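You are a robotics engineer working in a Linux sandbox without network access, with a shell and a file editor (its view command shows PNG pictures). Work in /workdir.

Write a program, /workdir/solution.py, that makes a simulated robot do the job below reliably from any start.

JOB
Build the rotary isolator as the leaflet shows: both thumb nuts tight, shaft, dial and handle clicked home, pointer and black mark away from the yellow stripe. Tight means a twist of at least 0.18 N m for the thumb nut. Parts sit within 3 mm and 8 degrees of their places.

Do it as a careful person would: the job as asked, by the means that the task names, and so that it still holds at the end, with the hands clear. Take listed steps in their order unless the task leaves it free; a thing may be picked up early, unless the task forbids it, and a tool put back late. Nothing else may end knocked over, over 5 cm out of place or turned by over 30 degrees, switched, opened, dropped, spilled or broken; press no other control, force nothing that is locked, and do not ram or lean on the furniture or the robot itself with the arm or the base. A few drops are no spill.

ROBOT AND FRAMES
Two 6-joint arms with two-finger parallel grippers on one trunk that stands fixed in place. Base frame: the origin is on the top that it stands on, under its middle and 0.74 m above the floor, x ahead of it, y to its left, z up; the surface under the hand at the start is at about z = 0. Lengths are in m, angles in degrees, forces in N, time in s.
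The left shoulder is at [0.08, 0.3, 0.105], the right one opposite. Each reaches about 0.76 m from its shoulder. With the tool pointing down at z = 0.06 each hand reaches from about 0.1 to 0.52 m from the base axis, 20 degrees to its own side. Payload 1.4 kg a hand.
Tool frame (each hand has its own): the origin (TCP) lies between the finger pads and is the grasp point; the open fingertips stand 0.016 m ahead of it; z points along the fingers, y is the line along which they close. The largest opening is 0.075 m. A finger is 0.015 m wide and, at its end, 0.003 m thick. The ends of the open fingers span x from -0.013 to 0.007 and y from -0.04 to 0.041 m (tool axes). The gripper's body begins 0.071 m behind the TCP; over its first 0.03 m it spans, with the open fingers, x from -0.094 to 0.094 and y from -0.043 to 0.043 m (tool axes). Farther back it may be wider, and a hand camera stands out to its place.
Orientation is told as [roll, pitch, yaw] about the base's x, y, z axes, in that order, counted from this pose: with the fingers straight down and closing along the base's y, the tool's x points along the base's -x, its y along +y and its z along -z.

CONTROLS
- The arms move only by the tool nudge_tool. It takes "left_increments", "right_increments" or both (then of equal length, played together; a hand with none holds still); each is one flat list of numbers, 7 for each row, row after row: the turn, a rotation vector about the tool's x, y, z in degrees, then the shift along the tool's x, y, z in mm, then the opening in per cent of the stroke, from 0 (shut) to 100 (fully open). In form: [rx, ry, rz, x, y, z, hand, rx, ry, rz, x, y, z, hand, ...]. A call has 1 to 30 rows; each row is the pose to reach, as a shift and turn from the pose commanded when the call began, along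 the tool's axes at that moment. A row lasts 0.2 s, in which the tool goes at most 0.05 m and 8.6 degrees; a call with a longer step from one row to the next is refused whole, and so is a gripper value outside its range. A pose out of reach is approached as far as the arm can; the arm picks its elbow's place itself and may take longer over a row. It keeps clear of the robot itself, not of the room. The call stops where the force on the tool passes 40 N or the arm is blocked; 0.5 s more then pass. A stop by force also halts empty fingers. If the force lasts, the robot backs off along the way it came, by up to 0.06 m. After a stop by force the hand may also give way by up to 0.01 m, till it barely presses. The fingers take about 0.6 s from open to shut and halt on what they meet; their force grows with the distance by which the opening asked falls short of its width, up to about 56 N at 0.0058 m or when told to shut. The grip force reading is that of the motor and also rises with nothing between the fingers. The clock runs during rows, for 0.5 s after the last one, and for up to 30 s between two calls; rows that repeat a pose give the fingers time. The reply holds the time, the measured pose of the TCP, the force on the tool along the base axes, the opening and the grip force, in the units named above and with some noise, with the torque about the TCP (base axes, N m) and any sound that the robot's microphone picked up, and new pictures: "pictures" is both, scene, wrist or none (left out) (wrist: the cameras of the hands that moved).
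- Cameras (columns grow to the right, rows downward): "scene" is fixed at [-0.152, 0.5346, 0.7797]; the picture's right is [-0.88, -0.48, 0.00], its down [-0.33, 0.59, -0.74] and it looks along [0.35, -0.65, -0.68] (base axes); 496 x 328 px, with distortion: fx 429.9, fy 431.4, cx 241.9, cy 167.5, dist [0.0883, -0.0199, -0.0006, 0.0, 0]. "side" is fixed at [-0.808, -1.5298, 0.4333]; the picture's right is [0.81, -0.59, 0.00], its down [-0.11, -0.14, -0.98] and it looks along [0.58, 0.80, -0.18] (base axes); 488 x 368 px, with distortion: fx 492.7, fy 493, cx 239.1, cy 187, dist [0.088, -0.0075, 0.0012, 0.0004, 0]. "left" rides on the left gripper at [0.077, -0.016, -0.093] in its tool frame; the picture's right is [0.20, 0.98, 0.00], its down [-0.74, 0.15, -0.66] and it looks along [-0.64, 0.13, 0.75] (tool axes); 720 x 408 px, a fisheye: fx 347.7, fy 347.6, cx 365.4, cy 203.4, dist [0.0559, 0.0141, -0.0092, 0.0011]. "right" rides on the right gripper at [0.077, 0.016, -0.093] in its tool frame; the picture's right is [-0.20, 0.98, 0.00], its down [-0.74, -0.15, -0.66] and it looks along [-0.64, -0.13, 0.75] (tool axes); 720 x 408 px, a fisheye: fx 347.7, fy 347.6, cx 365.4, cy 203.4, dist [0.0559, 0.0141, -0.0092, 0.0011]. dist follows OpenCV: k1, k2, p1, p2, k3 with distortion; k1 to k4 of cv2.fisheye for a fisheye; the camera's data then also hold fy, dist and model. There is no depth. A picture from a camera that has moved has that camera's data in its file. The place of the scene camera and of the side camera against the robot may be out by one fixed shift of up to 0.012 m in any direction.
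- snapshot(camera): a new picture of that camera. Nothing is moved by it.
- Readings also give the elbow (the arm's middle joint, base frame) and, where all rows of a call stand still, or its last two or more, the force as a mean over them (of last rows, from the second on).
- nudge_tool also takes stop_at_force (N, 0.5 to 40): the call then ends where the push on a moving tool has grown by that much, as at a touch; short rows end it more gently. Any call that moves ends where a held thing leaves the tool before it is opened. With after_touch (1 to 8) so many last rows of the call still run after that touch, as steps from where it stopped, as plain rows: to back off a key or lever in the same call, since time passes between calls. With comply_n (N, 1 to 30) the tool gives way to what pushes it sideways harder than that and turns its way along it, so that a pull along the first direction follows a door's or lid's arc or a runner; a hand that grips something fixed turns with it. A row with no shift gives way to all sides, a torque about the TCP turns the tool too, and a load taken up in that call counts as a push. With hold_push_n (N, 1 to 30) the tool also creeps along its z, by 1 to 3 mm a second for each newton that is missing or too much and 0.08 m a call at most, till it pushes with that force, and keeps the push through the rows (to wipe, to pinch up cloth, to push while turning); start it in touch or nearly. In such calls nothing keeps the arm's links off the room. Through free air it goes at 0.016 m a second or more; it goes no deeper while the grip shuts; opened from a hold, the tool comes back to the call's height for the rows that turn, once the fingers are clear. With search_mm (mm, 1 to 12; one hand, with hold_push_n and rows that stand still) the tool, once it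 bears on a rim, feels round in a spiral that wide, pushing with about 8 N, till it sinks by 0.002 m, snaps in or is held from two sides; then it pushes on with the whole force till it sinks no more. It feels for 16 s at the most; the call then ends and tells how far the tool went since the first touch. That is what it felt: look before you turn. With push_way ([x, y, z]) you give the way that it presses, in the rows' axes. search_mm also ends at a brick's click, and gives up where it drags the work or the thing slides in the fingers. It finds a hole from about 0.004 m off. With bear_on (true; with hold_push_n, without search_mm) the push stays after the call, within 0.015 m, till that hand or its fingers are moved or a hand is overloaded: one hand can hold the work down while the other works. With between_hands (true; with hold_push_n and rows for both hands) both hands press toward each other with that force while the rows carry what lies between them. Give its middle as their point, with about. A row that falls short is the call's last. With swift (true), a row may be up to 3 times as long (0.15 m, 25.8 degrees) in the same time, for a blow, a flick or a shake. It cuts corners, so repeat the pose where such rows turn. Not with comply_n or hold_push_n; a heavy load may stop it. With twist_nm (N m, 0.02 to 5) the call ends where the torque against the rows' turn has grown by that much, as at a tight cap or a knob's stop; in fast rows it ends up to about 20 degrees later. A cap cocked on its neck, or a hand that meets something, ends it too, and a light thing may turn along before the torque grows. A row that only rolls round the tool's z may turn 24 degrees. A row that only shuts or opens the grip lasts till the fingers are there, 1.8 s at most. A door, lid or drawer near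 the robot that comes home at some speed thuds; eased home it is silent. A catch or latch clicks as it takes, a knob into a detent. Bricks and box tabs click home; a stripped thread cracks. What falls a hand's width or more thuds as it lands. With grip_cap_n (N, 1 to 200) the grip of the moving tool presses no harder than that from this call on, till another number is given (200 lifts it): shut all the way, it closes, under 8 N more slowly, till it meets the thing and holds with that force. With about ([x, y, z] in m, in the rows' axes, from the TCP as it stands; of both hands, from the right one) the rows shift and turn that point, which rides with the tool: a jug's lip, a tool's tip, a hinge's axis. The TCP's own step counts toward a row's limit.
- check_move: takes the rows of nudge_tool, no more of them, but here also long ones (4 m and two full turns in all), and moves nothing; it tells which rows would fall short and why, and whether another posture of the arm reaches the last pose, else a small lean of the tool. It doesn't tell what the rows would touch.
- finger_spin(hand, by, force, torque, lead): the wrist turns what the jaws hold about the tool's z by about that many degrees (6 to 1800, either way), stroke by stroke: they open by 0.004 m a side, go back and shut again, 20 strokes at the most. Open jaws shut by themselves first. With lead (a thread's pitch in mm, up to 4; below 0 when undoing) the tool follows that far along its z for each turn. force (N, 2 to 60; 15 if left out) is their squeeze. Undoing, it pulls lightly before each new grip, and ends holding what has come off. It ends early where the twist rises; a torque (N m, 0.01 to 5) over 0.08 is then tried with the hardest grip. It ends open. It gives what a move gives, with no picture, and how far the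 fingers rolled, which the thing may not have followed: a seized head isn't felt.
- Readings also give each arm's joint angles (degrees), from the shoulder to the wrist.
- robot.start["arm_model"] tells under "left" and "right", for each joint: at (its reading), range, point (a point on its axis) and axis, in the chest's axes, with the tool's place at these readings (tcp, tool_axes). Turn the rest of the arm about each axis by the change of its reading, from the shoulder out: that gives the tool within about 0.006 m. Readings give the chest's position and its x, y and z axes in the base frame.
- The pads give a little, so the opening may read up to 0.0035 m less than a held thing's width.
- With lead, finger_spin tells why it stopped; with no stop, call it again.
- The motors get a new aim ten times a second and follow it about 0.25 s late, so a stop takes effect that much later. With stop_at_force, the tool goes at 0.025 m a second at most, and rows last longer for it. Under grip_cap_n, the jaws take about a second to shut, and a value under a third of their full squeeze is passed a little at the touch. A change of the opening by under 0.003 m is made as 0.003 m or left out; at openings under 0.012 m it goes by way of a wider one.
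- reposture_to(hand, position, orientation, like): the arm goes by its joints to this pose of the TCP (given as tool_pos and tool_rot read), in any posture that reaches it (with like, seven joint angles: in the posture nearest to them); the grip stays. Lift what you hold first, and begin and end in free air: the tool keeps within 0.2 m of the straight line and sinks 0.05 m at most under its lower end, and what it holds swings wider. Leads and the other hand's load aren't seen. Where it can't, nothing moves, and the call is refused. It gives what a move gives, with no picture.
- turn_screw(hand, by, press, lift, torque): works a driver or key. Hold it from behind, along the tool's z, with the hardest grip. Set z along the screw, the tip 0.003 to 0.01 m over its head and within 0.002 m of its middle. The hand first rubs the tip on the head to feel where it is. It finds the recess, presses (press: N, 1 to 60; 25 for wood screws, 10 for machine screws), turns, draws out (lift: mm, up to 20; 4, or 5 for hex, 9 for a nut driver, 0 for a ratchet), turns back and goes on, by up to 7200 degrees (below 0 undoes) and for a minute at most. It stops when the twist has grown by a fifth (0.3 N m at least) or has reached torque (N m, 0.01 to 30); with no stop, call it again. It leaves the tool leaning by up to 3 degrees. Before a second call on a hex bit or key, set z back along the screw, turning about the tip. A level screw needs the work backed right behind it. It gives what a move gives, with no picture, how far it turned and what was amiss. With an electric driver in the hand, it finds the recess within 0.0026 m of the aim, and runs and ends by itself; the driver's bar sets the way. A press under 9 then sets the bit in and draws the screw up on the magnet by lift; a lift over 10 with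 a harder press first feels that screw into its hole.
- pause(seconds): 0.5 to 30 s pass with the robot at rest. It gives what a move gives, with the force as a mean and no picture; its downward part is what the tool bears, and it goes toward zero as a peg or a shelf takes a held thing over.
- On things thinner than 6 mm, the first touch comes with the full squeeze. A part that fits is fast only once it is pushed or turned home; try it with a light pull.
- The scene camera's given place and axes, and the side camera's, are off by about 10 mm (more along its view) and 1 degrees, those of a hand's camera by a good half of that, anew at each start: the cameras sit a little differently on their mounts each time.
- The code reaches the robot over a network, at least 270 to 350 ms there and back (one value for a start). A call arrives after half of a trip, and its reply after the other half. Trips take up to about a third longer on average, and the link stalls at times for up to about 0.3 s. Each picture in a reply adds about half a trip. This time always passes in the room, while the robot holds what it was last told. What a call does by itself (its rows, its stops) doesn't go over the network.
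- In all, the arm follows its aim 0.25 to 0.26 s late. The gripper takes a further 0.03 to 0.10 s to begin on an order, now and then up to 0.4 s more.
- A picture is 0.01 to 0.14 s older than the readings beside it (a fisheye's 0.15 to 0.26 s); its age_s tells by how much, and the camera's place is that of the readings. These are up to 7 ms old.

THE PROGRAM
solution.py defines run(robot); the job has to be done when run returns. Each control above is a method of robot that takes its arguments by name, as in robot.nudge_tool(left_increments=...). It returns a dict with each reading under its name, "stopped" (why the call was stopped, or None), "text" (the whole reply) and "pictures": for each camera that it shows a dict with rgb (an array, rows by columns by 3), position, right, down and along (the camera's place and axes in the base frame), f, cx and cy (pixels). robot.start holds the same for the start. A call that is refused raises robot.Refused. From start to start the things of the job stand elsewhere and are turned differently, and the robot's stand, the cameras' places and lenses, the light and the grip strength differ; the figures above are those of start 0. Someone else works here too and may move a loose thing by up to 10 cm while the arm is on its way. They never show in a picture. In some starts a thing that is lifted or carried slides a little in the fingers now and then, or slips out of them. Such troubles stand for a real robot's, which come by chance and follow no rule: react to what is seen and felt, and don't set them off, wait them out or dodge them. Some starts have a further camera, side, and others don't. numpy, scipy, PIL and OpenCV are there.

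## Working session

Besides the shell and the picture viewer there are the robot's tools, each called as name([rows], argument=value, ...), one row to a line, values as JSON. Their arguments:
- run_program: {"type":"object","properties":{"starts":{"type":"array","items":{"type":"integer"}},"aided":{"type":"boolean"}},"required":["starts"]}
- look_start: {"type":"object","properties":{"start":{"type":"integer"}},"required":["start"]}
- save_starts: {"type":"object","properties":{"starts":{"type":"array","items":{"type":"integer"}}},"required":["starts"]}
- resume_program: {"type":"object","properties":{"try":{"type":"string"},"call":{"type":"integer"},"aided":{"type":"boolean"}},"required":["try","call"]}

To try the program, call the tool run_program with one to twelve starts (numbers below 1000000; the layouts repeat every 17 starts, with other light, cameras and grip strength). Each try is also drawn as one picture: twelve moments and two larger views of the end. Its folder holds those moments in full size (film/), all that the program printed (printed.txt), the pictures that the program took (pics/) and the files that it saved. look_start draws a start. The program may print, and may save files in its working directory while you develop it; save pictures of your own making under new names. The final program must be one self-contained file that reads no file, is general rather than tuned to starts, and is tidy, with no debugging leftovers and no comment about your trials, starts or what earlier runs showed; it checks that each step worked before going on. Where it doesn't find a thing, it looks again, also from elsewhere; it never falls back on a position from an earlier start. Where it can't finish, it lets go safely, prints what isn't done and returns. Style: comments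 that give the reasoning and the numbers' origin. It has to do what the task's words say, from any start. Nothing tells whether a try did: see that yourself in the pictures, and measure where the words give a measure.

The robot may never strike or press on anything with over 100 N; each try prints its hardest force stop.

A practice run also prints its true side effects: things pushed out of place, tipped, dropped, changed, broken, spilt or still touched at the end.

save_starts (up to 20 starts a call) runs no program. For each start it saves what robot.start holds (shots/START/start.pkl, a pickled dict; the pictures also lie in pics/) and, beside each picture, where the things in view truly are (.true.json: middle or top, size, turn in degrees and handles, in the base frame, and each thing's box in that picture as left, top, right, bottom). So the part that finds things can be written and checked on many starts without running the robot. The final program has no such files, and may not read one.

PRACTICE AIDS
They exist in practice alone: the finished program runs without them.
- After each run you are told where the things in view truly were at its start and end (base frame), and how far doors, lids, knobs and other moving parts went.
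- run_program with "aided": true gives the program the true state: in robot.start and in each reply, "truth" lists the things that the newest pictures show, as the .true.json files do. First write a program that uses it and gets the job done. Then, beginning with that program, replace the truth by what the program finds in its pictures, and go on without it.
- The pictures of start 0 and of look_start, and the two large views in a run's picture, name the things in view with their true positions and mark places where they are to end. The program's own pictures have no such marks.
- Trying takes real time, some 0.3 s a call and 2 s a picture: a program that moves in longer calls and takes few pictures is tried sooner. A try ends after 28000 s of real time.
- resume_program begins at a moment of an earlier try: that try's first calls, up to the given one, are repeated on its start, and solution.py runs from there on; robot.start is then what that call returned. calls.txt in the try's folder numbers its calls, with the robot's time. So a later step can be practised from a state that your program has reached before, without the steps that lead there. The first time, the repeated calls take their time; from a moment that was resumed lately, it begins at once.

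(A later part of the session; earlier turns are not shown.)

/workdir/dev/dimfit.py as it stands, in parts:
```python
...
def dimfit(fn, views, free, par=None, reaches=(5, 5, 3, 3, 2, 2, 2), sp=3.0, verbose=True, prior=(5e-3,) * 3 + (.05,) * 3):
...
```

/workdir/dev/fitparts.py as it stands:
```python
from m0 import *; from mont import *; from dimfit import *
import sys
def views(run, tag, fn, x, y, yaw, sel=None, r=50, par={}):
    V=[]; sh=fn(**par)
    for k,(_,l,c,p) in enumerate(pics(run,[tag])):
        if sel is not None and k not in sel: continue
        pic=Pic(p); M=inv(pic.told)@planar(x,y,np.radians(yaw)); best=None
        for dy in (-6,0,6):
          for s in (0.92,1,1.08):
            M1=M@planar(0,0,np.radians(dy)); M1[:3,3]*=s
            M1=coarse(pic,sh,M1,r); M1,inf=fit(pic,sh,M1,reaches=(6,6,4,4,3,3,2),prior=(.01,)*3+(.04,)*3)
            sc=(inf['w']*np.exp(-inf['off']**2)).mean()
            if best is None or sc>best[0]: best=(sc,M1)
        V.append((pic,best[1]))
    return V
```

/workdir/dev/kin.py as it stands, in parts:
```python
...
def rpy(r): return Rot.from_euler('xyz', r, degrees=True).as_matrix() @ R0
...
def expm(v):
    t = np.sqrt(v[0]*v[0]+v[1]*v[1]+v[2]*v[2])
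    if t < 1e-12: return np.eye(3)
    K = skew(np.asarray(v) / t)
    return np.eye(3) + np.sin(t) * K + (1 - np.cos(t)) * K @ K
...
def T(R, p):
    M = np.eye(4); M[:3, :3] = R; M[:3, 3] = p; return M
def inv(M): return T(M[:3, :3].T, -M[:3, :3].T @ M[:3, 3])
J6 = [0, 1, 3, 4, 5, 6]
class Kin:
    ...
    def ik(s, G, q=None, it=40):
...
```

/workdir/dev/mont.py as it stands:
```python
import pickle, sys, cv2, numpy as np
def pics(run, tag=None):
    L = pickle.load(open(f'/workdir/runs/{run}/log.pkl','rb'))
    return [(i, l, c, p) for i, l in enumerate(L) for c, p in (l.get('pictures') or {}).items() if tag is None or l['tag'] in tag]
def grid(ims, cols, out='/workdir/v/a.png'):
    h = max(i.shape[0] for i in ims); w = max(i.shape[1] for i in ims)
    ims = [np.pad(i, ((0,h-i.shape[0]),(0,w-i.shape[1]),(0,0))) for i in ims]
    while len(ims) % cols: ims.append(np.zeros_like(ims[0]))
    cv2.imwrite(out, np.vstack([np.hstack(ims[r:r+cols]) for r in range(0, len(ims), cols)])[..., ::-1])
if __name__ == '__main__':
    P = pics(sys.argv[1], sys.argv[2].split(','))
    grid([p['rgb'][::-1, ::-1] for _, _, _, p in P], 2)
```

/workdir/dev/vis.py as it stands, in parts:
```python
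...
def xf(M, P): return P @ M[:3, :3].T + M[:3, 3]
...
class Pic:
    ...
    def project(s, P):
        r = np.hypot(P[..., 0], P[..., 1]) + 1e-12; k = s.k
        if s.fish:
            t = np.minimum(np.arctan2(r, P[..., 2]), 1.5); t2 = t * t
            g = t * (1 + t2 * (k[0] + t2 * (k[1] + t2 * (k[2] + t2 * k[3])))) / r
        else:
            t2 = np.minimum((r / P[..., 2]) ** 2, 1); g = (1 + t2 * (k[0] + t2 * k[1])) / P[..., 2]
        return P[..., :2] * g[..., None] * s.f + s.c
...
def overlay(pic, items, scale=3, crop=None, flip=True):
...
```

```bash
cd /workdir; ls shots/0 shots/0/pics 2>/dev/null; cat shots/0/pics/*scene*.true.json | head -c 3000; echo; ls start0/pics; ls runs/005_start2; head -c 1500 runs/005_start2/calls.txt
```

```text
shots/0:
pics
start.pkl

shots/0/pics:
000_left.json
000_left.png
000_left.true.json
000_right.json
000_right.png
000_right.true.json
000_scene.json
000_scene.png
000_scene.true.json
000_side.json
000_side.png
000_side.true.json
{"time_s": 0.0, "things": [{"name": "contact deck", "centre": [0.058, -0.145, 0.008], "size": [0.094, 0.056, 0.016], "yaw": -56.0, "tilt": 0, "foot_top_z": [0.0, 0.016], "box": [286, 189, 313, 223]}, {"name": "contact bridge", "centre": [0.332, -0.11, 0.005], "size": [0.036, 0.009, 0.01], "yaw": -144.0, "tilt": 0, "foot_top_z": [0.0, 0.01], "box": [191, 176, 205, 181]}, {"name": "switch cam", "centre": [0.177, -0.389, 0.006], "size": [0.019, 0.026, 0.011], "yaw": 169.0, "tilt": 0, "foot_top_z": [0.0, 0.011], "box": [291, 133, 298, 141]}, {"name": "contact deck", "centre": [0.284, 0.037, 0.008], "size": [0.094, 0.056, 0.016], "yaw": -104.0, "tilt": 0, "foot_top_z": [0.0, 0.016], "box": [157, 203, 204, 243]}, {"name": "contact bridge", "centre": [0.356, -0.478, 0.005], "size": [0.036, 0.009, 0.01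], "yaw": 43.0, "tilt": 0, "foot_top_z": [0.0, 0.01], "box": [248, 103, 259, 109]}, {"name": "switch cam", "centre": [0.239, -0.56, 0.006], "size": [0.019, 0.026, 0.011], "yaw": -120.0, "tilt": 0, "foot_top_z": [0.0, 0.011]}, {"name": "contact deck", "centre": [0.216, 0.161, 0.008], "size": [0.094, 0.056, 0.016], "yaw": -133.0, "tilt": 0, "foot_top_z": [0.0, 0.016], "box": [167, 257, 200, 287]}, {"name": "contact bridge", "centre": [0.418, -0.435, 0.005], "size": [0.036, 0.009, 0.01], "yaw": -26.0, "tilt": 0, "foot_top_z": [0.0, 0.01], "box": [226, 103, 234, 111]}, {"name": "switch cam", "centre": [0.132, -0.459, 0.006], "size": [0.019, 0.026, 0.011], "yaw": -84.0, "tilt": 0, "foot_top_z": [0.0, 0.011]}, {"name": "end plate", "centre": [0.144, 0.011, 0.007], "size": [0.094, 0.056, 0.013], "yaw": 80.0, "tilt": 0, "foot_top_z": [0.0, 0.013], "box": [216, 220, 261, 259]}, {"name": "square shaft", "centre": [0.213, -0.038, 0.047], "size": [0.026, 0.02, 0.094], "yaw": -88.0, "tilt": 0, "foot_top_z": [0.0, 0.094], "box": [218, 185, 230, 219]}, {"name": "thumb nut", "centre": [0.341, -0.171, 0.007], "size": [0.026, 0.026, 0.013], "yaw": 25.0, "tilt": 0, "foot_top_z": [0.0, 0.013], "box": [202, 159, 212, 167]}, {"name": "thumb nut", "centre": [0.346, -0.223, 0.007], "size": [0.026, 0.026, 0.013], "yaw": 20.0, "tilt": 0, "foot_top_z": [0.0, 0.013], "box": [210, 147, 220, 155]}, {"name": "dial plate", "centre": [0.255, -0.352, 0.012], "size": [0.056, 0.056, 0.024], "yaw": 87.0, "tilt": 0, "foot_top_z": [0.0, 0.024], "box": [252, 123, 278, 141]}, {"name": "switch handle", "centre": [0.273, -0.506, 0.015], "size": [0.038, 0.039, 0.029], "yaw": 162.0, "tilt": 0, "foot_top_z": [0.0, 0.029], "box": [274, 100, 287, 113]}, {"name": "isolator base", "centre": [0.245, -0.2, 0.042], "size":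 [0.14, 0.09, 0.083], "yaw": -90.0, "tilt": 0, "foot_top_z": [0.0, 0.083], "box": [216, 137, 270, 191]}]}
000_left.json
000_left.png
000_right.json
000_right.png
000_scene.json
000_scene.png
000_side.json
000_side.png
calls.txt
film
film.png
log.pkl
pics
printed.txt
solution.py
1 1.7 s nudge_tool
2 4.3 s nudge_tool
3 9.8 s nudge_tool
4 12.6 s nudge_tool
5 15.5 s nudge_tool
6 18.9 s nudge_tool
7 21.0 s nudge_tool
8 24.1 s nudge_tool
9 29.5 s nudge_tool
10 32.1 s nudge_tool
11 34.8 s nudge_tool
12 39.4 s nudge_tool
13 43.5 s nudge_tool
14 46.4 s nudge_tool
15 49.6 s nudge_tool
16 52.3 s nudge_tool
17 57.3 s nudge_tool
18 62.4 s nudge_tool
19 68.8 s nudge_tool
20 72.7 s nudge_tool
21 76.1 s nudge_tool
22 78.4 s nudge_tool
23 83.3 s nudge_tool
24 87.5 s nudge_tool
25 90.2 s nudge_tool
26 92.6 s nudge_tool
27 95.3 s nudge_tool
28 101.4 s nudge_tool
29 105.8 s nudge_tool
30 110.1 s nudge_tool
31 112.9 s nudge_tool
32 117.0 s nudge_tool
33 119.4 s nudge_tool
34 120.7 s nudge_tool
35 121.9 s nudge_tool
36 123.1 s nudge_tool
37 124.3 s nudge_tool
38 125.6 s nudge_tool
39 126.9 s nudge_tool
40 128.1 s nudge_tool
41 129.2 s nudge_tool
42 130.6 s nudge_tool
43 131.8 s nudge_tool
44 132.9 s nudge_tool
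45 134.1 s nudge_tool
46 135.4 s nudge_tool
47 136.6 s nudge_tool
48 137.8 s nudge_tool
49 139.0 s nudge_tool
50 140.3 s nudge_tool
51 141.5 s nudge_tool
52 142.7 s nudge_tool
53 143.8 s nudge_tool
54 145.2 s nudge_tool
55 146.4 s nudge_tool
56 147.6 s nudge_tool
57 148.7 s nudge_tool
58 150.1 s nudge_tool
59 151.2 s nudge_tool
60 152.4 s nudge_tool
61 153.6 s nudge_tool
62 154.9 s nudge_tool
63 156.1 s nudge_tool
64 157.3 s nudge_tool
65 158.5 s nudge_tool
66 159.8 s nudge_tool
67 161.0 s nudge_tool
68 162.2 s nudge_tool
69 163.4 s nudge_tool
70 164.7 s nudge_tool
```

View /workdir/start0/pics/000_scene.png

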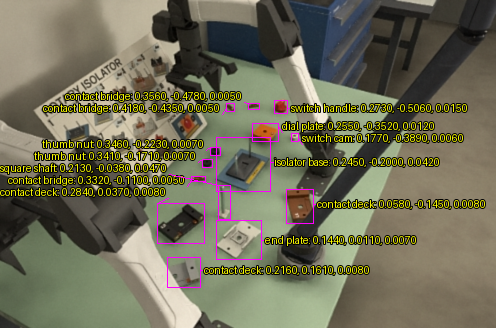

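```bash
cd /workdir; ls v pics; python3 - <<'E'
import json,glob,pickle
import numpy as np
for i in range(17):
    s=pickle.load(open(f'shots/{i}/start.pkl','rb'))
    th={}
    for f in glob.glob(f'shots/{i}/pics/*.true.json'):
        for t in json.load(open(f))['things']:
            th[(t['name'],tuple(t['centre']))]=t
    print(i, ' '.join(f"{t['name'].split()[-1][:3]}({t['centre'][0]*100:.0f},{t['centre'][1]*100:.0f})" for t in sorted(th.values(),key=lambda t:t['name'])))
E
```

```text
pics:

v:
a.png
b.png
c.png
m0.png
m1.png
0 bri(33,-11) bri(36,-48) bri(42,-44) dec(6,-14) dec(28,4) dec(22,16) pla(26,-35) pla(14,1) bas(24,-20) sha(21,-4) cam(18,-39) cam(24,-56) cam(13,-46) han(27,-51) nut(34,-17) nut(35,-22)
1 bri(16,-17) bri(35,-41) bri(25,-30) dec(19,11) dec(-1,-20) dec(8,7) pla(44,-26) pla(23,-3) bas(32,-18) sha(18,-24) cam(17,-9) cam(36,-30) cam(48,-47) han(44,-59) nut(53,-31) nut(58,-37)
2 bri(22,-41) bri(30,-48) bri(25,-57) dec(22,7) dec(36,-0) dec(18,21) pla(29,-32) pla(15,-10) bas(30,-15) sha(22,-4) cam(40,-19) cam(11,-20) cam(14,-35) han(40,-45) nut(16,-56) nut(41,-26)
3 bri(27,-38) bri(14,-37) bri(36,-55) dec(25,11) dec(45,10) dec(36,-4) pla(18,-57) pla(8,-13) bas(30,-20) sha(18,-20) cam(39,-12) cam(24,-50) cam(31,-55) han(31,-49) nut(38,-28) nut(35,-64)
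4 bri(12,-39) bri(24,-48) bri(42,-12) dec(15,-4) dec(34,20) dec(13,8) pla(16,-29) pla(31,7) lea(58,-18) sha(33,-2) cam(43,-43) cam(28,-59) cam(14,-17) han(35,-47) nut(41,-29) nut(23,-36)
5 bri(14,-1) bri(24,-44) bri(17,-30) dec(15,-9) dec(37,8) dec(40,29) pla(28,-27) pla(27,19) bas(30,-15) sha(33,-1) cam(35,-29) cam(27,-34) cam(44,-18) han(20,-53) nut(41,-40) nut(39,-49)
6 bri(36,-50) bri(25,-41) bri(39,-26) dec(17,-5) dec(32,4) dec(29,22) pla(15,-21) pla(16,10) lea(57,-25) sha(31,-4) cam(33,-34) cam(38,-31) cam(19,-35) han(14,-49) nut(16,-42) nut(38,-19)
7 bri(21,-32) bri(29,-26) bri(15,-49) dec(53,10) dec(39,14) dec(23,19) pla(16,-8) pla(39,2) lea(58,-23) sha(24,-4) cam(19,0) cam(34,-57) cam(20,-18) han(23,-42) nut(34,-49) nut(36,-40)
8 bri(14,-46) bri(41,-36) bri(23,-28) dec(18,11) dec(34,6) dec(31,21) pla(26,-34) pla(12,-4) bas(30,-15) sha(25,0) cam(23,-48) cam(20,-20) cam(14,-21) han(40,-43) nut(22,-53) nut(41,-12)
9 bri(40,-14) bri(40,-31) bri(24,-36) dec(38,-1) dec(17,-11) dec(14,6) pla(19,-42) pla(30,21) bas(30,-15) sha(28,-2) cam(41,-38) cam(26,-41) cam(35,-44) han(15,-28) nut(34,-33) nut(31,-55)
10 bri(21,-40) bri(2,-50) bri(33,-44) dec(4,16) dec(10,-10) dec(32,1) pla(24,-27) pla(37,12) lea(53,-15) sha(33,-12) cam(18,1) cam(40,-19) cam(21,-34) han(13,-38) nut(14,-23) nut(32,-33)
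11 bri(35,-31) bri(7,-17) bri(40,-23) dec(16,-5) dec(11,9) dec(26,24) pla(18,-35) pla(39,15) lea(56,-16) sha(36,-5) cam(14,-50) cam(40,-14) cam(32,-2) han(26,-35) nut(33,-51) nut(38,-32)
12 bri(20,-9) bri(37,-50) bri(22,-37) dec(7,-10) dec(14,10) dec(0,14) pla(44,-24) pla(41,-10) bas(32,-18) sha(18,-18) cam(30,-30) cam(30,-6) cam(18,-32) han(59,-43) nut(60,-30) nut(38,-32)
13 bri(26,-41) bri(13,-34) bri(26,-31) dec(34,-4) dec(42,13) dec(26,11) pla(41,-15) pla(14,-18) bas(30,-20) sha(28,-9) cam(27,-49) cam(18,-27) cam(25,-36) han(16,-54) nut(32,-60) nut(31,-34)
14 bri(30,-46) bri(18,-18) bri(34,-55) dec(12,15) dec(26,5) dec(42,17) pla(30,-28) pla(41,-11) bas(30,-15) sha(20,-6) cam(17,-54) cam(16,-11) cam(11,-43) han(41,-22) nut(35,-40) nut(28,-60)
15 bri(20,-14) bri(30,-39) bri(13,-36) dec(46,24) dec(38,39) dec(15,-6) pla(36,-26) pla(14,16) lea(56,-10) sha(37,-2) cam(42,-13) cam(25,8) cam(11,-18) han(21,-38) nut(25,-23) nut(26,-17)
16 bri(18,-12) bri(44,-44) bri(25,-40) dec(33,8) dec(9,12) dec(22,17) pla(39,-28) pla(16,-3) lea(58,-21) sha(26,-4) cam(37,-6) cam(17,-27) cam(40,-20) han(15,-20) nut(33,-53) nut(32,-41)
```

```bash
cd /workdir/dev; python3 - <<'E'
import pickle
from kin import *
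np.set_printoptions(linewidth=200,suppress=True,precision=2)
L=pickle.load(open('../runs/005_start13/log.pkl','rb'))
st=L[0];k=Kin(st,'right')
print(st['text'][:1500])
def tool(l,h='right'): return T(rpy(l[h+'_tool_rot']),l[h+'_tool_pos'])
F=[l for l in L if l['tag']=='fr']
print(F[3]['text'])
C=tool(F[0]);M0=C.copy();q0=np.radians(F[0]['right_joint angles'])[J6]
qc0,_=k.ik(C,q0)
for n,l in enumerate(F[1:65]):
    row=np.array(l['extra']['row']);C=C@T(expm(np.radians(row[:3])),row[3:6]/1000)
    qc,_=k.ik(C,q0);qm,_=k.ik(tool(l),q0)
    if n<34: print(n,np.degrees(qc-qc0),np.degrees(qm-qc0),(inv(M0)@C)[:3,3]*1000,(inv(M0)@tool(l))[:3,3]*1000)
E
```

```text
clock: 0.0
left_tool_pos: [0.3995, 0.2966, 0.1239]
left_tool_rot: [-0.5, -0.4, 0.6]
left_contact_force: [-0.4, -0.5, 0.0]
left_moment: [0.0, -0.05, 0.0]
left_width: 0.0749
left_grip_force: 0.1
left_joint angles: [0.2, 24.7, 0.0, 74.5, 80.3, 89.5, 0.8]
left_elbow: [0.19, 0.2992, 0.3448]
right_tool_pos: [0.3992, -0.2968, 0.1308]
right_tool_rot: [0.5, -0.4, -0.5]
right_contact_force: [-0.5, 1.5, -0.2]
right_moment: [0.02, -0.03, -0.04]
right_width: 0.0749
right_grip_force: 0.1
right_joint angles: [0.2, 24.8, 0.0, 72.9, 81.9, 89.5, 0.7]
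right_elbow: [0.1911, -0.2989, 0.3451]
chest position: [0.0001, 0.0, 0.1052]
chest axes: [[1.0, 0.0, 0.0], [0.0, 1.0, 0.0], [0.0, 0.0, 1.0]]
clock: 117.2
left_tool_pos: [0.3996, 0.2967, 0.1238]
left_tool_rot: [-0.5, -0.4, 0.6]
left_contact_force: [-0.1, -0.8, 0.6]
left_moment: [0.0, 0.0, 0.01]
left_width: 0.0749
left_grip_force: 0.0
left_joint angles: [0.2, 24.8, 0.0, 74.5, 80.3, 89.5, 0.8]
left_elbow: [0.191, 0.3, 0.345]
right_tool_pos: [0.2964, -0.204, 0.1336]
right_tool_rot: [-0.2, 0.2, 90.3]
right_contact_force: [2.1, 0.7, 1.5]
right_moment: [0.0, 0.02, -0.01]
right_width: 0.0749
right_grip_force: 0.0
right_joint angles: [30.8, 0.4, 0.0, 102.2, 77.2, 90.3, -59.5]
right_elbow: [0.0791, -0.2888, 0.3689]
right joints allow a turn about the tool's z of: [190.0, -50.0]
chest position: [0.0001, 0.0, 0.1052]
chest axes: [[1.0, 0.0, 0.0], [0.0, 1.0, 0.0], [0.0, 0.0, 1.0]]
0 [-0.13 -0.08  0.09 -0.   -0.   -0.13] [-0.13  0.01  0.04 -0.05 -0.   -0.33] [0.75 0.   0.  ] [ 0.5 -0.5  0.2]
1 [-0.27 -0.17  0.17 -0.   -0.   -0.27] [-0.31 -0.02  0.2  -0.04  0.03 -0.61] [ 1.5 -0.   0. ] [ 1.7  -0.5   0.71]
2 [-0.4  -0.25  0.26 -0.   -0.   -0.4 ] [-0.44 -0.21  0.28 -0.07 -0.   -0.74] [ 2.25 -0.    0.  ] [ 2.3  -0.5   0.31]
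3 [-0.53 -0.34  0.34 -0.   -0.   -0.53] [-0.39 -0.45  0.59 -0.09  0.08 -0.69] [3. 0. 0.] [3.   0.6  0.51]
4 [-0.67 -0.42  0.43 -0.01 -0.   -0.67] [-0.6  -0.62  0.63 -0.1   0.05 -0.9 ] [3.75 0.   0.  ] [3.9  0.3  0.01]
5 [-0.8  -0.51  0.51 -0.01 -0.   -0.8 ] [-0.78 -0.6   0.64 -0.12  0.05 -1.08] [ 4.5 -0.   0. ] [ 4.6  -0.2   0.12]
6 [-0.93 -0.59  0.6  -0.01 -0.   -0.93] [-0.94 -0.68  0.64 -0.06  0.05 -1.24] [ 5.25 -0.    0.  ] [ 5.4  -0.3  -0.18]
7 [-1.07 -0.68  0.68 -0.01 -0.   -1.07] [-1.03 -0.6   0.67 -0.03  0.08 -1.33] [ 6. -0.  0.] [ 6.   -0.4   0.22]
8 [-0.93 -0.59  0.6  -0.01 -0.   -0.93] [-0.83 -0.54  0.63 -0.05  0.08 -1.22] [ 5.25 -0.    0.  ] [ 5.   -0.2   0.32]
9 [-0.8  -0.51  0.51 -0.01 -0.   -0.8 ] [-0.84 -0.52  0.59 -0.02  0.08 -1.24] [ 4.5 -0.   0. ] [ 5.   -0.3   0.22]
10 [-0.67 -0.42  0.43 -0.01 -0.   -0.67] [-0.77 -0.61  0.71 -0.1  -0.   -1.26] [3.75 0.   0.  ] [4.6  0.1  0.42]
11 [-0.53 -0.34  0.34 -0.   -0.   -0.53] [-0.62 -0.68  0.74 -0.15  0.05 -1.32] [3. 0. 0.] [4.1  0.2  0.21]
12 [-0.4  -0.25  0.26 -0.   -0.   -0.4 ] [-0.4  -0.56  0.64 -0.08 -0.   -1.3 ] [ 2.25 -0.    0.  ] [3.   0.5  0.31]
13 [-0.27 -0.17  0.17 -0.   -0.   -0.27] [-0.42 -0.55  0.62 -0.08 -0.   -1.32] [ 1.5 -0.   0. ] [3.   0.4  0.31]
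14 [-0.13 -0.08  0.09 -0.   -0.   -0.13] [-0.22 -0.35  0.24 -0.07  0.1  -1.22] [0.75 0.   0.  ] [ 1.6  -0.7  -0.49]
15 [0. 0. 0. 0. 0. 0.] [-0.1  -0.3   0.26 -0.14  0.1  -1.1 ] [0. 0. 0.] [ 1.   -0.6  -0.19]
16 [ 0.13  0.08 -0.09  0.    0.    0.13] [ 0.01 -0.28  0.24 -0.14  0.1  -0.99] [-0.75  0.    0.  ] [ 0.5 -0.4 -0.2]
17 [ 0.27  0.17 -0.17  0.    0.    0.27] [ 0.14 -0.03 -0.02 -0.05  0.05 -0.86] [-1.5 -0.   0. ] [-0.6 -0.7 -0.2]
18 [ 0.4   0.25 -0.26  0.    0.    0.4 ] [ 0.23 -0.11  0.05 -0.11  0.1  -0.87] [-2.25 -0.   -0.  ] [-0.8 -0.6 -0.3]
19 [ 0.53  0.34 -0.34  0.    0.    0.53] [ 0.43  0.11 -0.11 -0.09  0.05 -0.67] [-3.  0. -0.] [-2.1  -0.6  -0.01]
20 [ 0.67  0.42 -0.43  0.01  0.    0.67] [ 0.45  0.12 -0.14 -0.07  0.05 -0.65] [-3.75  0.   -0.  ] [-2.2  -0.6  -0.11]
21 [ 0.8   0.51 -0.51  0.01  0.    0.8 ] [ 0.62  0.23 -0.45 -0.09  0.07 -0.48] [-4.5  0.  -0. ] [-3.6  -1.4  -0.91]
22 [ 0.93  0.59 -0.6   0.01  0.    0.93] [ 0.9   0.38 -0.58 -0.11  0.07 -0.2 ] [-5.25 -0.   -0.  ] [-5.1  -1.3  -0.81]
23 [ 1.07  0.68 -0.68  0.01  0.    1.07] [ 0.94  0.63 -0.77 -0.09  0.02 -0.16] [-6. -0. -0.] [-5.8  -1.8  -0.51]
24 [ 0.93  0.59 -0.6   0.01  0.    0.93] [ 1.07  0.54 -0.7  -0.15  0.07 -0.03] [-5.25 -0.   -0.  ] [-6.2  -1.5  -0.62]
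25 [ 0.8   0.51 -0.51  0.01  0.    0.8 ] [ 0.93  0.52 -0.68 -0.15  0.07 -0.07] [-4.5  0.  -0. ] [-5.6  -1.7  -0.61]
26 [ 0.67  0.42 -0.43  0.01  0.    0.67] [ 0.79  0.57 -0.73 -0.15  0.07 -0.01] [-3.75  0.   -0.  ] [-5.1  -2.1  -0.61]
27 [ 0.53  0.34 -0.34  0.    0.    0.53] [ 0.6   0.47 -0.5  -0.14  0.1  -0.  ] [-3.  0. -0.] [-3.7  -1.6  -0.11]
28 [ 0.4   0.25 -0.26  0.    0.    0.4 ] [ 0.34  0.3  -0.26 -0.13  0.05 -0.16] [-2.25 -0.   -0.  ] [-2.2 -1.1  0.2]
29 [ 0.27  0.17 -0.17  0.    0.    0.27] [ 0.33  0.28 -0.24 -0.13  0.05 -0.07] [-1.5 -0.   0. ] [-2.1 -1.   0.2]
30 [ 0.13  0.08 -0.09  0.    0.    0.13] [ 0.32  0.16  0.06 -0.17  0.09 -0.08] [-0.75  0.    0.  ] [-1.4 -0.1  0.9]
31 [0. 0. 0. 0. 0. 0.] [ 0.32  0.16  0.06 -0.17  0.09 -0.08] [0. 0. 0.] [-1.4 -0.1  0.9]
32 [ 0.08 -0.14  0.14 -0.    0.    0.08] [ 0.22 -0.16  0.36 -0.15  0.09 -0.08] [0.   0.75 0.  ] [-0.2  1.   0.8]
33 [ 0.16 -0.28  0.28 -0.    0.    0.16] [ 0.3  -0.28  0.37 -0.12  0.14 -0.1 ] [-0.   1.5 -0. ] [-0.3   1.2   0.29]
```

```bash
cd /workdir/dev; python3 - <<'E'
import pickle
from mont import *
for run in ('003_start9','004_start2'):
    for i,l,c,p in pics(run):
        print(run,i,l['tag'],c,l[c+'_tool_pos'] if c in('left','right') else '',l.get(c+'_tool_rot'))
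E
cat ../runs/003_start9/printed.txt | head -5; ls ../runs/003_start9 ../runs/004_start2/; cat ../runs/004_start2/solution.py
```

```text
003_start9 2 cam right [0.265, -0.4359, 0.0356] [0.3, -0.5, -80.7]
003_start9 3 cam right [0.2812, -0.4263, 0.0334] [0.1, -0.5, -41.1]
003_start9 4 cam right [0.2846, -0.411, 0.0353] [0.1, 0.0, 0.0]
003_start9 5 cam right [0.2783, -0.3934, 0.0351] [0.4, 0.1, 39.9]
003_start9 6 cam right [0.2666, -0.3847, 0.0344] [-0.3, -0.1, 80.2]
003_start9 7 bridge right [0.2449, -0.3256, 0.0351] [-0.2, -0.2, 81.0]
003_start9 8 bridge right [0.2547, -0.3346, 0.0356] [0.7, 0.8, 40.1]
003_start9 9 bridge right [0.2657, -0.3494, 0.0354] [-0.1, -0.4, 0.0]
003_start9 10 bridge right [0.2607, -0.3669, 0.0342] [-0.1, -0.2, -39.9]
003_start9 11 bridge right [0.2452, -0.3746, 0.0349] [0.0, -0.3, -80.0]
003_start9 14 dial right [0.1797, -0.4366, 0.0512] [-0.9, 0.2, -109.9]
003_start9 15 dial right [0.193, -0.4389, 0.0489] [-0.1, -0.1, -81.1]
003_start9 16 dial right [0.2058, -0.4341, 0.0507] [0.1, -0.2, -39.9]
003_start9 17 dial right [0.2121, -0.4206, 0.0495] [-0.1, -0.4, 0.0]
003_start9 18 dial right [0.2061, -0.407, 0.0501] [-0.1, -0.3, 39.8]
003_start9 21 handle right [0.1578, -0.2656, 0.0956] [1.1, 1.2, 40.1]
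003_start9 22 handle right [0.1591, -0.265, 0.0951] [1.0, 0.9, 39.9]
003_start9 23 handle right [0.1591, -0.265, 0.0951] [1.0, 0.9, 39.9]
003_start9 24 handle right [0.1591, -0.265, 0.095] [1.0, 0.9, 39.9]
003_start9 27 nut right [0.3566, -0.3475, 0.0377] [-0.8, 0.4, -41.3]
003_start9 28 nut right [0.3651, -0.3291, 0.0332] [-0.2, 0.4, -0.9]
003_start9 29 nut right [0.3604, -0.314, 0.0345] [0.2, 0.0, 39.9]
003_start9 32 base right [0.2898, -0.141, 0.1148] [-1.1, 0.1, -82.1]
003_start9 33 base right [0.2871, -0.1421, 0.1154] [0.1, -0.1, -40.8]
003_start9 34 base right [0.2857, -0.1502, 0.1148] [0.1, -0.3, -0.3]
003_start9 35 base right [0.2892, -0.1565, 0.1149] [0.0, -0.2, 40.2]
003_start9 36 base right [0.2926, -0.1594, 0.1145] [0.2, 0.2, 80.0]
003_start9 37 base right [0.297, -0.159, 0.1157] [0.1, 0.1, 109.9]
003_start9 40 black right [0.1597, -0.1026, 0.0464] [0.7, 0.4, 119.3]
003_start9 41 black right [0.1692, -0.0949, 0.044] [0.3, 0.3, 90.2]
003_start9 42 black right [0.1766, -0.096, 0.0452] [0.1, -0.3, 59.9]
003_start9 43 black right [0.1829, -0.1028, 0.0444] [0.1, -0.1, 29.9]
003_start9 44 black right [0.1857, -0.1079, 0.0451] [0.2, -0.3, -0.1]
003_start9 45 black right [0.185, -0.1176, 0.0452] [0.3, -0.1, -29.7]
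003_start9 48 shaft right [0.278, -0.0319, 0.1214] [-0.6, 0.6, 0.4]
003_start9 49 shaft right [0.2823, -0.0305, 0.119] [0.0, -0.2, 40.1]
003_start9 50 shaft right [0.28, -0.0297, 0.1179] [0.2, 0.3, 79.8]
003_start9 51 shaft right [0.2787, -0.0307, 0.12] [0.2, 0.2, 110.0]
003_start9 54 plate left [0.3018, 0.2254, 0.0413] [0.2, -0.2, 81.0]
003_start9 55 plate left [0.3115, 0.2183, 0.0389] [0.1, -0.1, 40.9]
003_start9 56 plate left [0.317, 0.2119, 0.0393] [-0.1, -0.4, 0.0]
003_start9 57 plate left [0.3112, 0.1993, 0.0397] [0.0, -0.1, -40.0]
003_start9 58 plate left [0.3024, 0.1964, 0.0405] [-0.4, 0.1, -80.0]
003_start9 59 plate left [0.301, 0.1974, 0.0401] [-0.4, 0.2, -83.4]
003_start9 62 grey left [0.3014, 0.1969, 0.0418] [-0.4, 0.1, -83.5]
003_start9 65 grey left [0.2935, 0.1862, 0.1256] [-0.2, 0.2, -83.4]
003_start9 68 grey left [0.2933, 0.1861, 0.1254] [-0.2, 0.2, -83.4]
003_start9 71 grey left [0.2927, 0.1863, 0.1256] [-0.2, 0.2, -83.3]
004_start2 2 fing_right right [0.2212, -0.5009, 0.0704] [0.2, 0.0, -60.4]
004_start2 3 fing_right right [0.2213, -0.501, 0.0699] [0.2, 0.2, -60.4]
004_start2 4 fing_right right [0.2215, -0.5006, 0.0693] [0.3, 0.3, -60.0]
004_start2 5 fing_right right [0.2218, -0.4999, 0.0689] [0.2, 0.3, -59.8]
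004_start2 6 fing_right right [0.2209, -0.5005, 0.0689] [0.4, 0.3, -60.1]
004_start2 10 fing_left left [0.218, 0.4491, 0.0698] [0.1, 0.0, 39.7]
004_start2 11 fing_left left [0.2175, 0.4499, 0.0701] [0.1, -0.1, 39.9]
004_start2 12 fing_left left [0.2185, 0.45, 0.0697] [0.1, 0.0, 39.8]
004_start2 13 fing_left left [0.2184, 0.4496, 0.0697] [0.1, 0.0, 39.7]
004_start2 14 fing_left left [0.2174, 0.4496, 0.0696] [0.1, 0.0, 39.9]
004_start2 18 handle right [0.3994, -0.4695, 0.0549] [-0.9, 0.4, -111.9]
004_start2 19 handle right [0.4196, -0.4716, 0.0525] [0.3, -0.5, -71.3]
004_start2 20 handle right [0.4287, -0.4605, 0.0542] [0.0, -0.1, -29.9]
004_start2 21 handle right [0.429, -0.4442, 0.0515] [0.5, 1.3, 9.8]
004_start2 22 handle right [0.4242, -0.4347, 0.0548] [-0.1, 0.0, 50.2]
004_start2 23 handle right [0.4095, -0.4524, 0.0528] [-0.8, -31.6, 11.7]
004_start2 24 handle right [0.4102, -0.4475, 0.0546] [0.9, -32.0, -30.4]
004_start2 25 handle right [0.4131, -0.451, 0.0563] [1.0, -32.4, -70.7]
004_start2 28 dial right [0.2824, -0.3211, 0.0487] [-1.5, -36.1, -67.0]
004_start2 29 dial right [0.2902, -0.3233, 0.0484] [-0.2, -36.7, -26.3]
004_start2 30 dial right [0.2922, -0.3204, 0.0489] [-0.1, -36.3, 23.1]
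004_start2 33 nut right [0.4042, -0.2624, 0.0391] [-0.5, -30.8, -21.5]
004_start2 36 cam right [0.4053, -0.1906, 0.0356] [-0.3, -31.2, -10.4]
004_start2 39 shaft right [0.234, -0.0346, 0.1215] [-0.7, 1.3, 20.2]
004_start2 40 shaft right [0.2297, -0.0221, 0.1171] [0.4, 0.2, 55.7]
004_start2 41 shaft right [0.2155, -0.0196, 0.119] [0.3, -0.2, 99.8]
004_start2 42 shaft right [0.2199, -0.0409, 0.1181] [0.1, -30.0, 58.5]
004_start2 43 shaft right [0.2232, -0.0383, 0.1203] [-0.8, -30.1, 98.8]
004_start2 46 stud right [0.2922, -0.1914, 0.1064] [-0.5, -34.2, -0.8]
004_start2 47 stud right [0.2994, -0.1879, 0.1084] [-0.7, -35.6, 59.0]
004_start2 50 plate right [0.1482, -0.0919, 0.0432] [-0.3, 1.4, 76.5]
004_start2 51 plate right [0.1648, -0.0924, 0.039] [-0.6, 0.4, 30.2]
004_start2 52 plate right [0.1439, -0.0861, 0.04] [-0.3, 0.0, 118.4]
004_start2 53 plate right [0.1521, -0.0911, 0.0392] [-0.1, -24.8, 78.2]
004_start2 58 brown left [0.2086, 0.0568, 0.0447] [0.1, -0.1, -138.0]
004_start2 59 brown left [0.2189, 0.0534, 0.0415] [0.4, -0.3, -101.2]
004_start2 60 brown left [0.2302, 0.0596, 0.0436] [0.1, -0.1, -46.8]
004_start2 61 brown left [0.2345, 0.0724, 0.0424] [0.6, 0.5, -0.3]
004_start2 62 brown left [0.2263, 0.0623, 0.0429] [-0.3, -27.7, -45.9]
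004_start2 66 gripper left [0.3571, 0.0613, 0.1967] [-0.8, -46.7, -59.4]
004_start2 68 gripper left [0.357, 0.0613, 0.1967] [-0.8, -46.7, -59.5]
004_start2 70 gripper left [0.3569, 0.0613, 0.1966] [-0.8, -46.7, -59.5]
004_start2 72 gripper left [0.3569, 0.0613, 0.1967] [-0.8, -46.7, -59.5]
004_start2 74 gripper left [0.3569, 0.0613, 0.1967] [-0.8, -46.8, -59.5]
up [ 0.3999 -0.2969  0.1306] -> [0.3999, -0.2968, 0.1306] [0.5, -0.5, -0.5] None [-0.4, 0.2, 1.1] 0.075 []
over [ 0.2643 -0.4346  0.125 ] -> [0.2632, -0.4336, 0.1259] [-0.5, 0.5, -78.8] None [1.7, -1.9, 0.9] 0.075 []
cam [ 0.2643 -0.4346  0.035 ] -> [0.265, -0.4359, 0.0356] [0.3, -0.5, -80.7] None [-0.1, 0.7, 1.1] 0.075 []
cam [ 0.2792 -0.4261  0.035 ] -> [0.2812, -0.4263, 0.0334] [0.1, -0.5, -41.1] None [-1.2, 1.0, -0.9] 0.075 []
cam [ 0.285 -0.41   0.035] -> [0.2846, -0.411, 0.0353] [0.1, 0.0, 0.0] None [2.8, -1.4, 0.1] 0.075 []
../runs/003_start9:
calls.txt
film
film.png
log.pkl
pics
printed.txt
solution.py

../runs/004_start2/:
calls.txt
film
film.png
log.pkl
pics
printed.txt
solution.py
import sys; sys.path.insert(0, '/workdir/dev')
from ex import *
def run(robot):
    e = Ex(robot)
    def views(h, name, c, zc, specs, zs=0.125):
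        for yw, pitch, lift, back in specs:
            R = rpy([0, 0, yw]) @ expm([0, np.radians(pitch), 0])
            x = rpy([0, 0, yw])[:, 0]
            p = np.array([c[0], c[1], zc + lift]) - x * back
            up = e.pose(h)
            far = np.linalg.norm(up[:2,3]-p[:2]) > 0.07
            if far:
                up[2, 3] = max(zs, up[2,3])
                if e.ok(h, up): e.go(h, up, tag='up', hold=0)
                G = T(R, [p[0], p[1], max(zs, p[2])])
                if not e.ok(h, G): print('skip', name, yw); continue
                e.go(h, G, tag='over', hold=0)
            G = T(R, p)
            if not e.ok(h, G): print('skip', name, yw); continue
            e.go(h, G, tag=name, pictures='wrist', hold=3)
    # fingers over the bare table
    for h, y in (('right', -0.5), ('left', 0.45)):
        G = T(rpy([0, 0, -60 if h == 'right' else 40]), [0.22, y, 0.07])
        e.go(h, T(G[:3,:3], [0.22, y, 0.13]), hold=0)
        e.go(h, G)
        for op in (100, 75, 50, 25, 0):
            r = robot.nudge_tool(**{h + '_increments': [0, 0, 0, 0, 0, 0, op] * 5}, pictures='wrist'); e.rec(r, 'fing_' + h); print(r[h + '_width'], r[h + '_grip_force'])
        e.go(h, T(G[:3,:3], [0.22, y, 0.13]), op=100)
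    views('right', 'handle', (0.41, -0.45), 0.029, [(y, 0, 0.025, 0.022) for y in (-110, -70, -30, 10, 50)] + [(y, -32, 0.025, 0.0) for y in (10, -30, -70)])
    views('right', 'dial', (0.29, -0.32), 0.024, [(y, -36, 0.025, 0.0) for y in (-67, -25, 23)])
    views('right', 'nut', (0.41, -0.26), 0.013, [(y, -32, 0.025, 0.0) for y in (-20,)])
    views('right', 'cam', (0.41, -0.19), 0.011, [(y, -32, 0.025, 0.0) for y in (-10,)])
    views('right', 'shaft', (0.22, -0.04), 0.094, [(y, p, 0.025, b) for y, p, b in ((20, 0, 0.02), (57, 0, 0.02), (100, 0, 0.02), (57, -30, 0.), (100, -30, 0.))])
    views('right', 'stud', (0.295, -0.188), 0.083, [(y, p, 0.025, b) for y, p, b in ((0, -35, 0.0), (60, -35, 0.0))])
    views('right', 'plate', (0.15, -0.10), 0.013, [(y, p, 0.027, b) for y, p, b in ((77, 0, 0.015), (30, 0, 0.015), (120, 0, 0.015), (77, -25, 0.01))])
    e.go('right', T(rpy([0, 0, 60]), [0.2, -0.2, 0.13]))
    e.go('right', T(rpy([0, 0, 0]), [0.3, -0.35, 0.13]))
    views('left', 'brown', (0.22, 0.07), 0.016, [(y, p, 0.027, b) for y, p, b in ((-137, 0, 0.015), (-100, 0, 0.015), (-47, 0, 0.015), (0, 0, 0.015), (-47, -28, 0.01))])
    # the right gripper as the left camera sees it
    e.go('left', T(rpy([0, 0, -45]), [0.28, 0.18, 0.13]))
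    e.go('left', T(rpy([0, 0, -60]) @ expm([0, np.radians(-48), 0]), [0.36, 0.06, 0.2]))
    for yw in (0, 45, 90, -45, -90):
        e.go('right', T(rpy([0, 0, yw]), [0.36, -0.17, 0.125]))
        r = robot.snapshot(camera='left'); print(r['text']); r = {**e.last, **r}; e.rec(r, 'gripper')
    e.save()
```

```bash
cd /workdir/dev; python3 - <<'E'
from mont import *
from vis import *
def tool(l,h): return T(rpy(l[h+'_tool_rot']),l[h+'_tool_pos'])
def crop(run,idx,c,w=70,h=60,s=3):
    for i,l,cn,p in pics(run):
        if i==idx:
            pic=Pic(p); uv=pic.project(xf(inv(pic.told),np.array(c)[None]))[0]
            im=cv2.getRectSubPix(pic.rgb,(2*w,2*h),tuple(map(float,uv)))
            return cv2.resize(im,None,fx=s,fy=s,interpolation=cv2.INTER_CUBIC)[::-1,::-1]
ims=[crop('003_start9',i,(.26,-.41,.005)) for i in (2,4,6)]+[crop('003_start9',i,(.24,-.355,.005)) for i in (7,9,11)]+[crop('003_start9',i,(.34,-.33,.005)) for i in (27,28)]+[crop('003_start9',35,(.295,-.188,.075))]
grid(ims,3)
E
```

```text
(no output)
```

View /workdir/v/a.png

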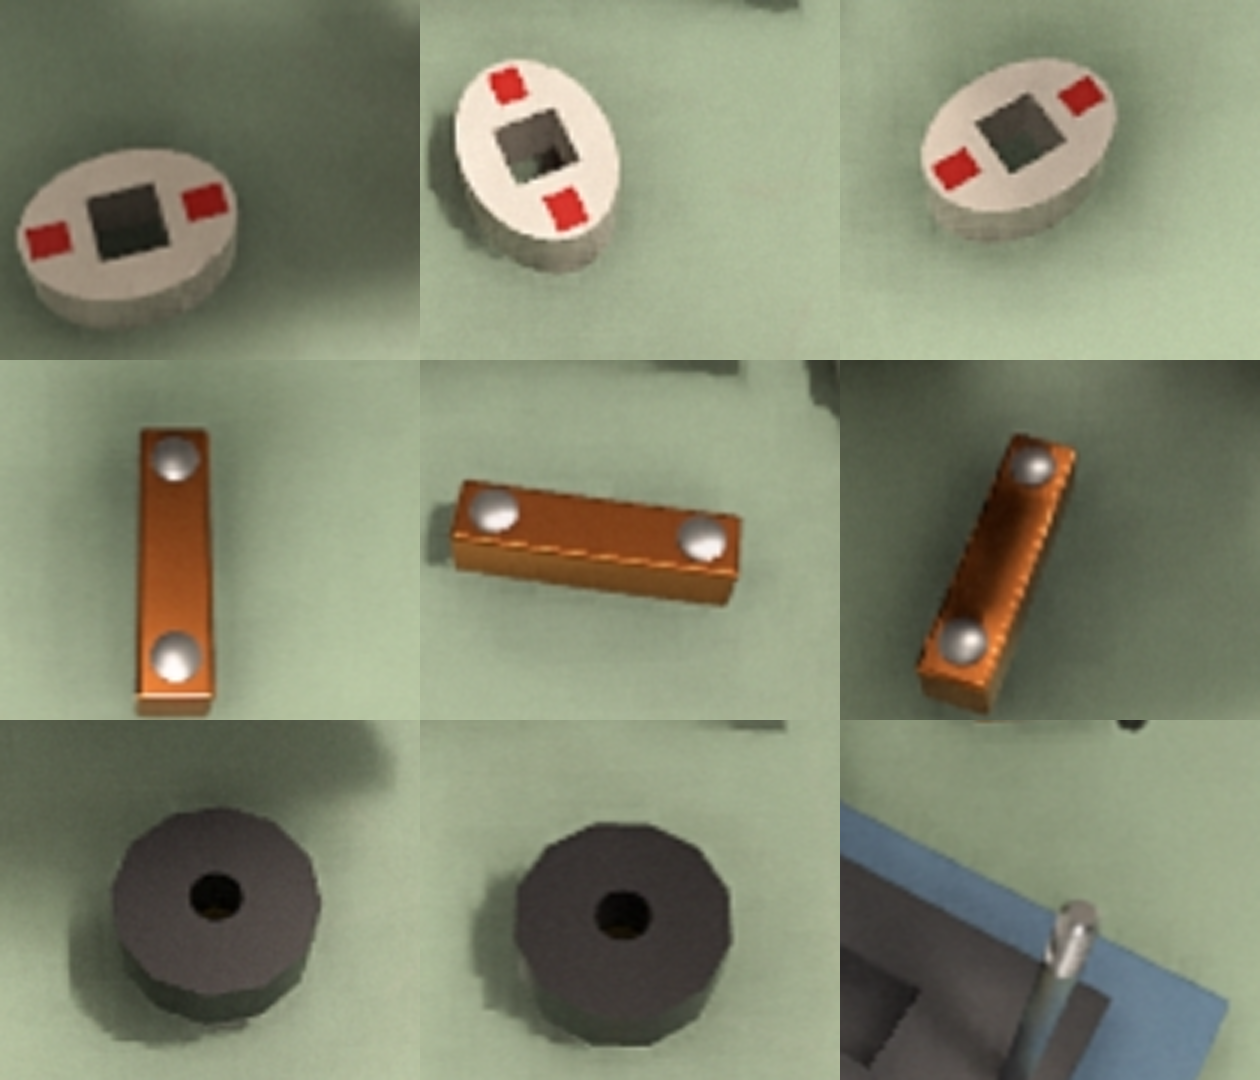

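```bash
cd /workdir/dev; python3 - <<'E'
import json,glob
for i in (9,2):
    th={}
    for f in glob.glob(f'../shots/{i}/pics/*.true.json'):
        for t in json.load(open(f))['things']: th[(t['name'],tuple(t['centre']))]=t
    print(i,[(t['name'].split()[-1],t['centre'][:2],t['yaw']) for t in th.values() if t['centre'][1]<0.0])
E
```

```text
9 [('deck', [0.378, -0.006], 10.0), ('bridge', [0.399, -0.145], 129.0), ('cam', [0.411, -0.376], 174.0), ('deck', [0.17, -0.11], -134.0), ('bridge', [0.399, -0.309], 66.0), ('cam', [0.263, -0.406], -73.0), ('bridge', [0.242, -0.355], -106.0), ('cam', [0.349, -0.441], -99.0), ('shaft', [0.277, -0.025], -114.0), ('nut', [0.335, -0.332], -24.0), ('nut', [0.306, -0.554], -122.0), ('plate', [0.186, -0.422], 101.0), ('handle', [0.151, -0.281], -119.0), ('base', [0.295, -0.15], -90.0)]
2 [('bridge', [0.216, -0.414], 161.0), ('cam', [0.405, -0.19], -103.0), ('deck', [0.358, -0.005], -144.0), ('bridge', [0.296, -0.477], -156.0), ('cam', [0.106, -0.2], -140.0), ('bridge', [0.253, -0.573], -95.0), ('cam', [0.145, -0.35], -179.0), ('plate', [0.148, -0.105], -103.0), ('shaft', [0.222, -0.043], -123.0), ('nut', [0.164, -0.564], 39.0), ('nut', [0.412, -0.257], 59.0), ('plate', [0.291, -0.317], -157.0), ('handle', [0.405, -0.447], 124.0), ('base', [0.295, -0.15], -90.0)]
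```

```bash
cd /workdir/dev; cat > t2.py <<'E'
from fitparts import *
def show(fn,par,V,Ms,s=4,crop=8): return [overlay(v[0],[(fn(**par),M)],s,crop) for v,M in zip(V,Ms)]
ims=[]
V=views('003_start9','cam',cam,.263,-.406,-73,r=40)
par,Ms=dimfit(cam,V,['w','h','s','my','mw','md'],dict(s=8)); ims+=show(cam,par,V,Ms)[::2]
V=views('003_start9','bridge',bridge,.242,-.355,-106,r=40)
par,Ms=dimfit(bridge,V,['d','h','rx','rd']); ims+=show(bridge,par,V,Ms)[::2]
V=views('003_start9','nut',nut,.335,-.332,-24,r=40)
par,Ms=dimfit(nut,V,['h','hd']); ims+=show(nut,par,V,Ms)
grid(ims,3)
E
python3 t2.py
```

```text
w=18.78(0.09) h=10.63(0.28) s=8.26(0.06) my=9.35(0.04) mw=3.92(0.07) md=4.88(0.08) mad 0.109
p0top 267/267 0.11; p0bot 105/133 0.14; p0ver 31/32 0.16; m0_0 40/40 0.09; m0_1 40/40 0.06; m0_2 40/40 0.11; m0_3 40/40 0.10; m1_0 20/20 0.11; m1_1 25/25 0.11; m1_2 11/11 0.11; m1_3 25/25 0.08; m2_0 20/20 0.10; m2_1 25/25 0.15; m2_2 20/20 0.07; m2_3 25/25 0.12
d=8.76(0.05) h=8.79(0.20) rx=13.32(0.08) rd=5.93(0.10) mad 0.199
p0top0 174/174 0.18; p0bot0 174/175 0.14; p0ver0 28/28 0.12; p0top1 40/40 0.15; p0bot1 17/17 0.17; p0ver1 34/36 0.16; p0top2 179/179 0.21; p0ver2 10/10 0.25; p0top3 37/37 0.17; p0bot3 14/14 0.13; p0ver3 11/11 0.37; m0_ 57/60 0.68; m1_ 57/60 0.72
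h=10.23(0.30) hd=6.55(0.10) mad 0.111
p0top 204/226 0.11; p0bot 93/95 0.09; p0ver 31/32 0.20; m0_ 48/48 0.11
```

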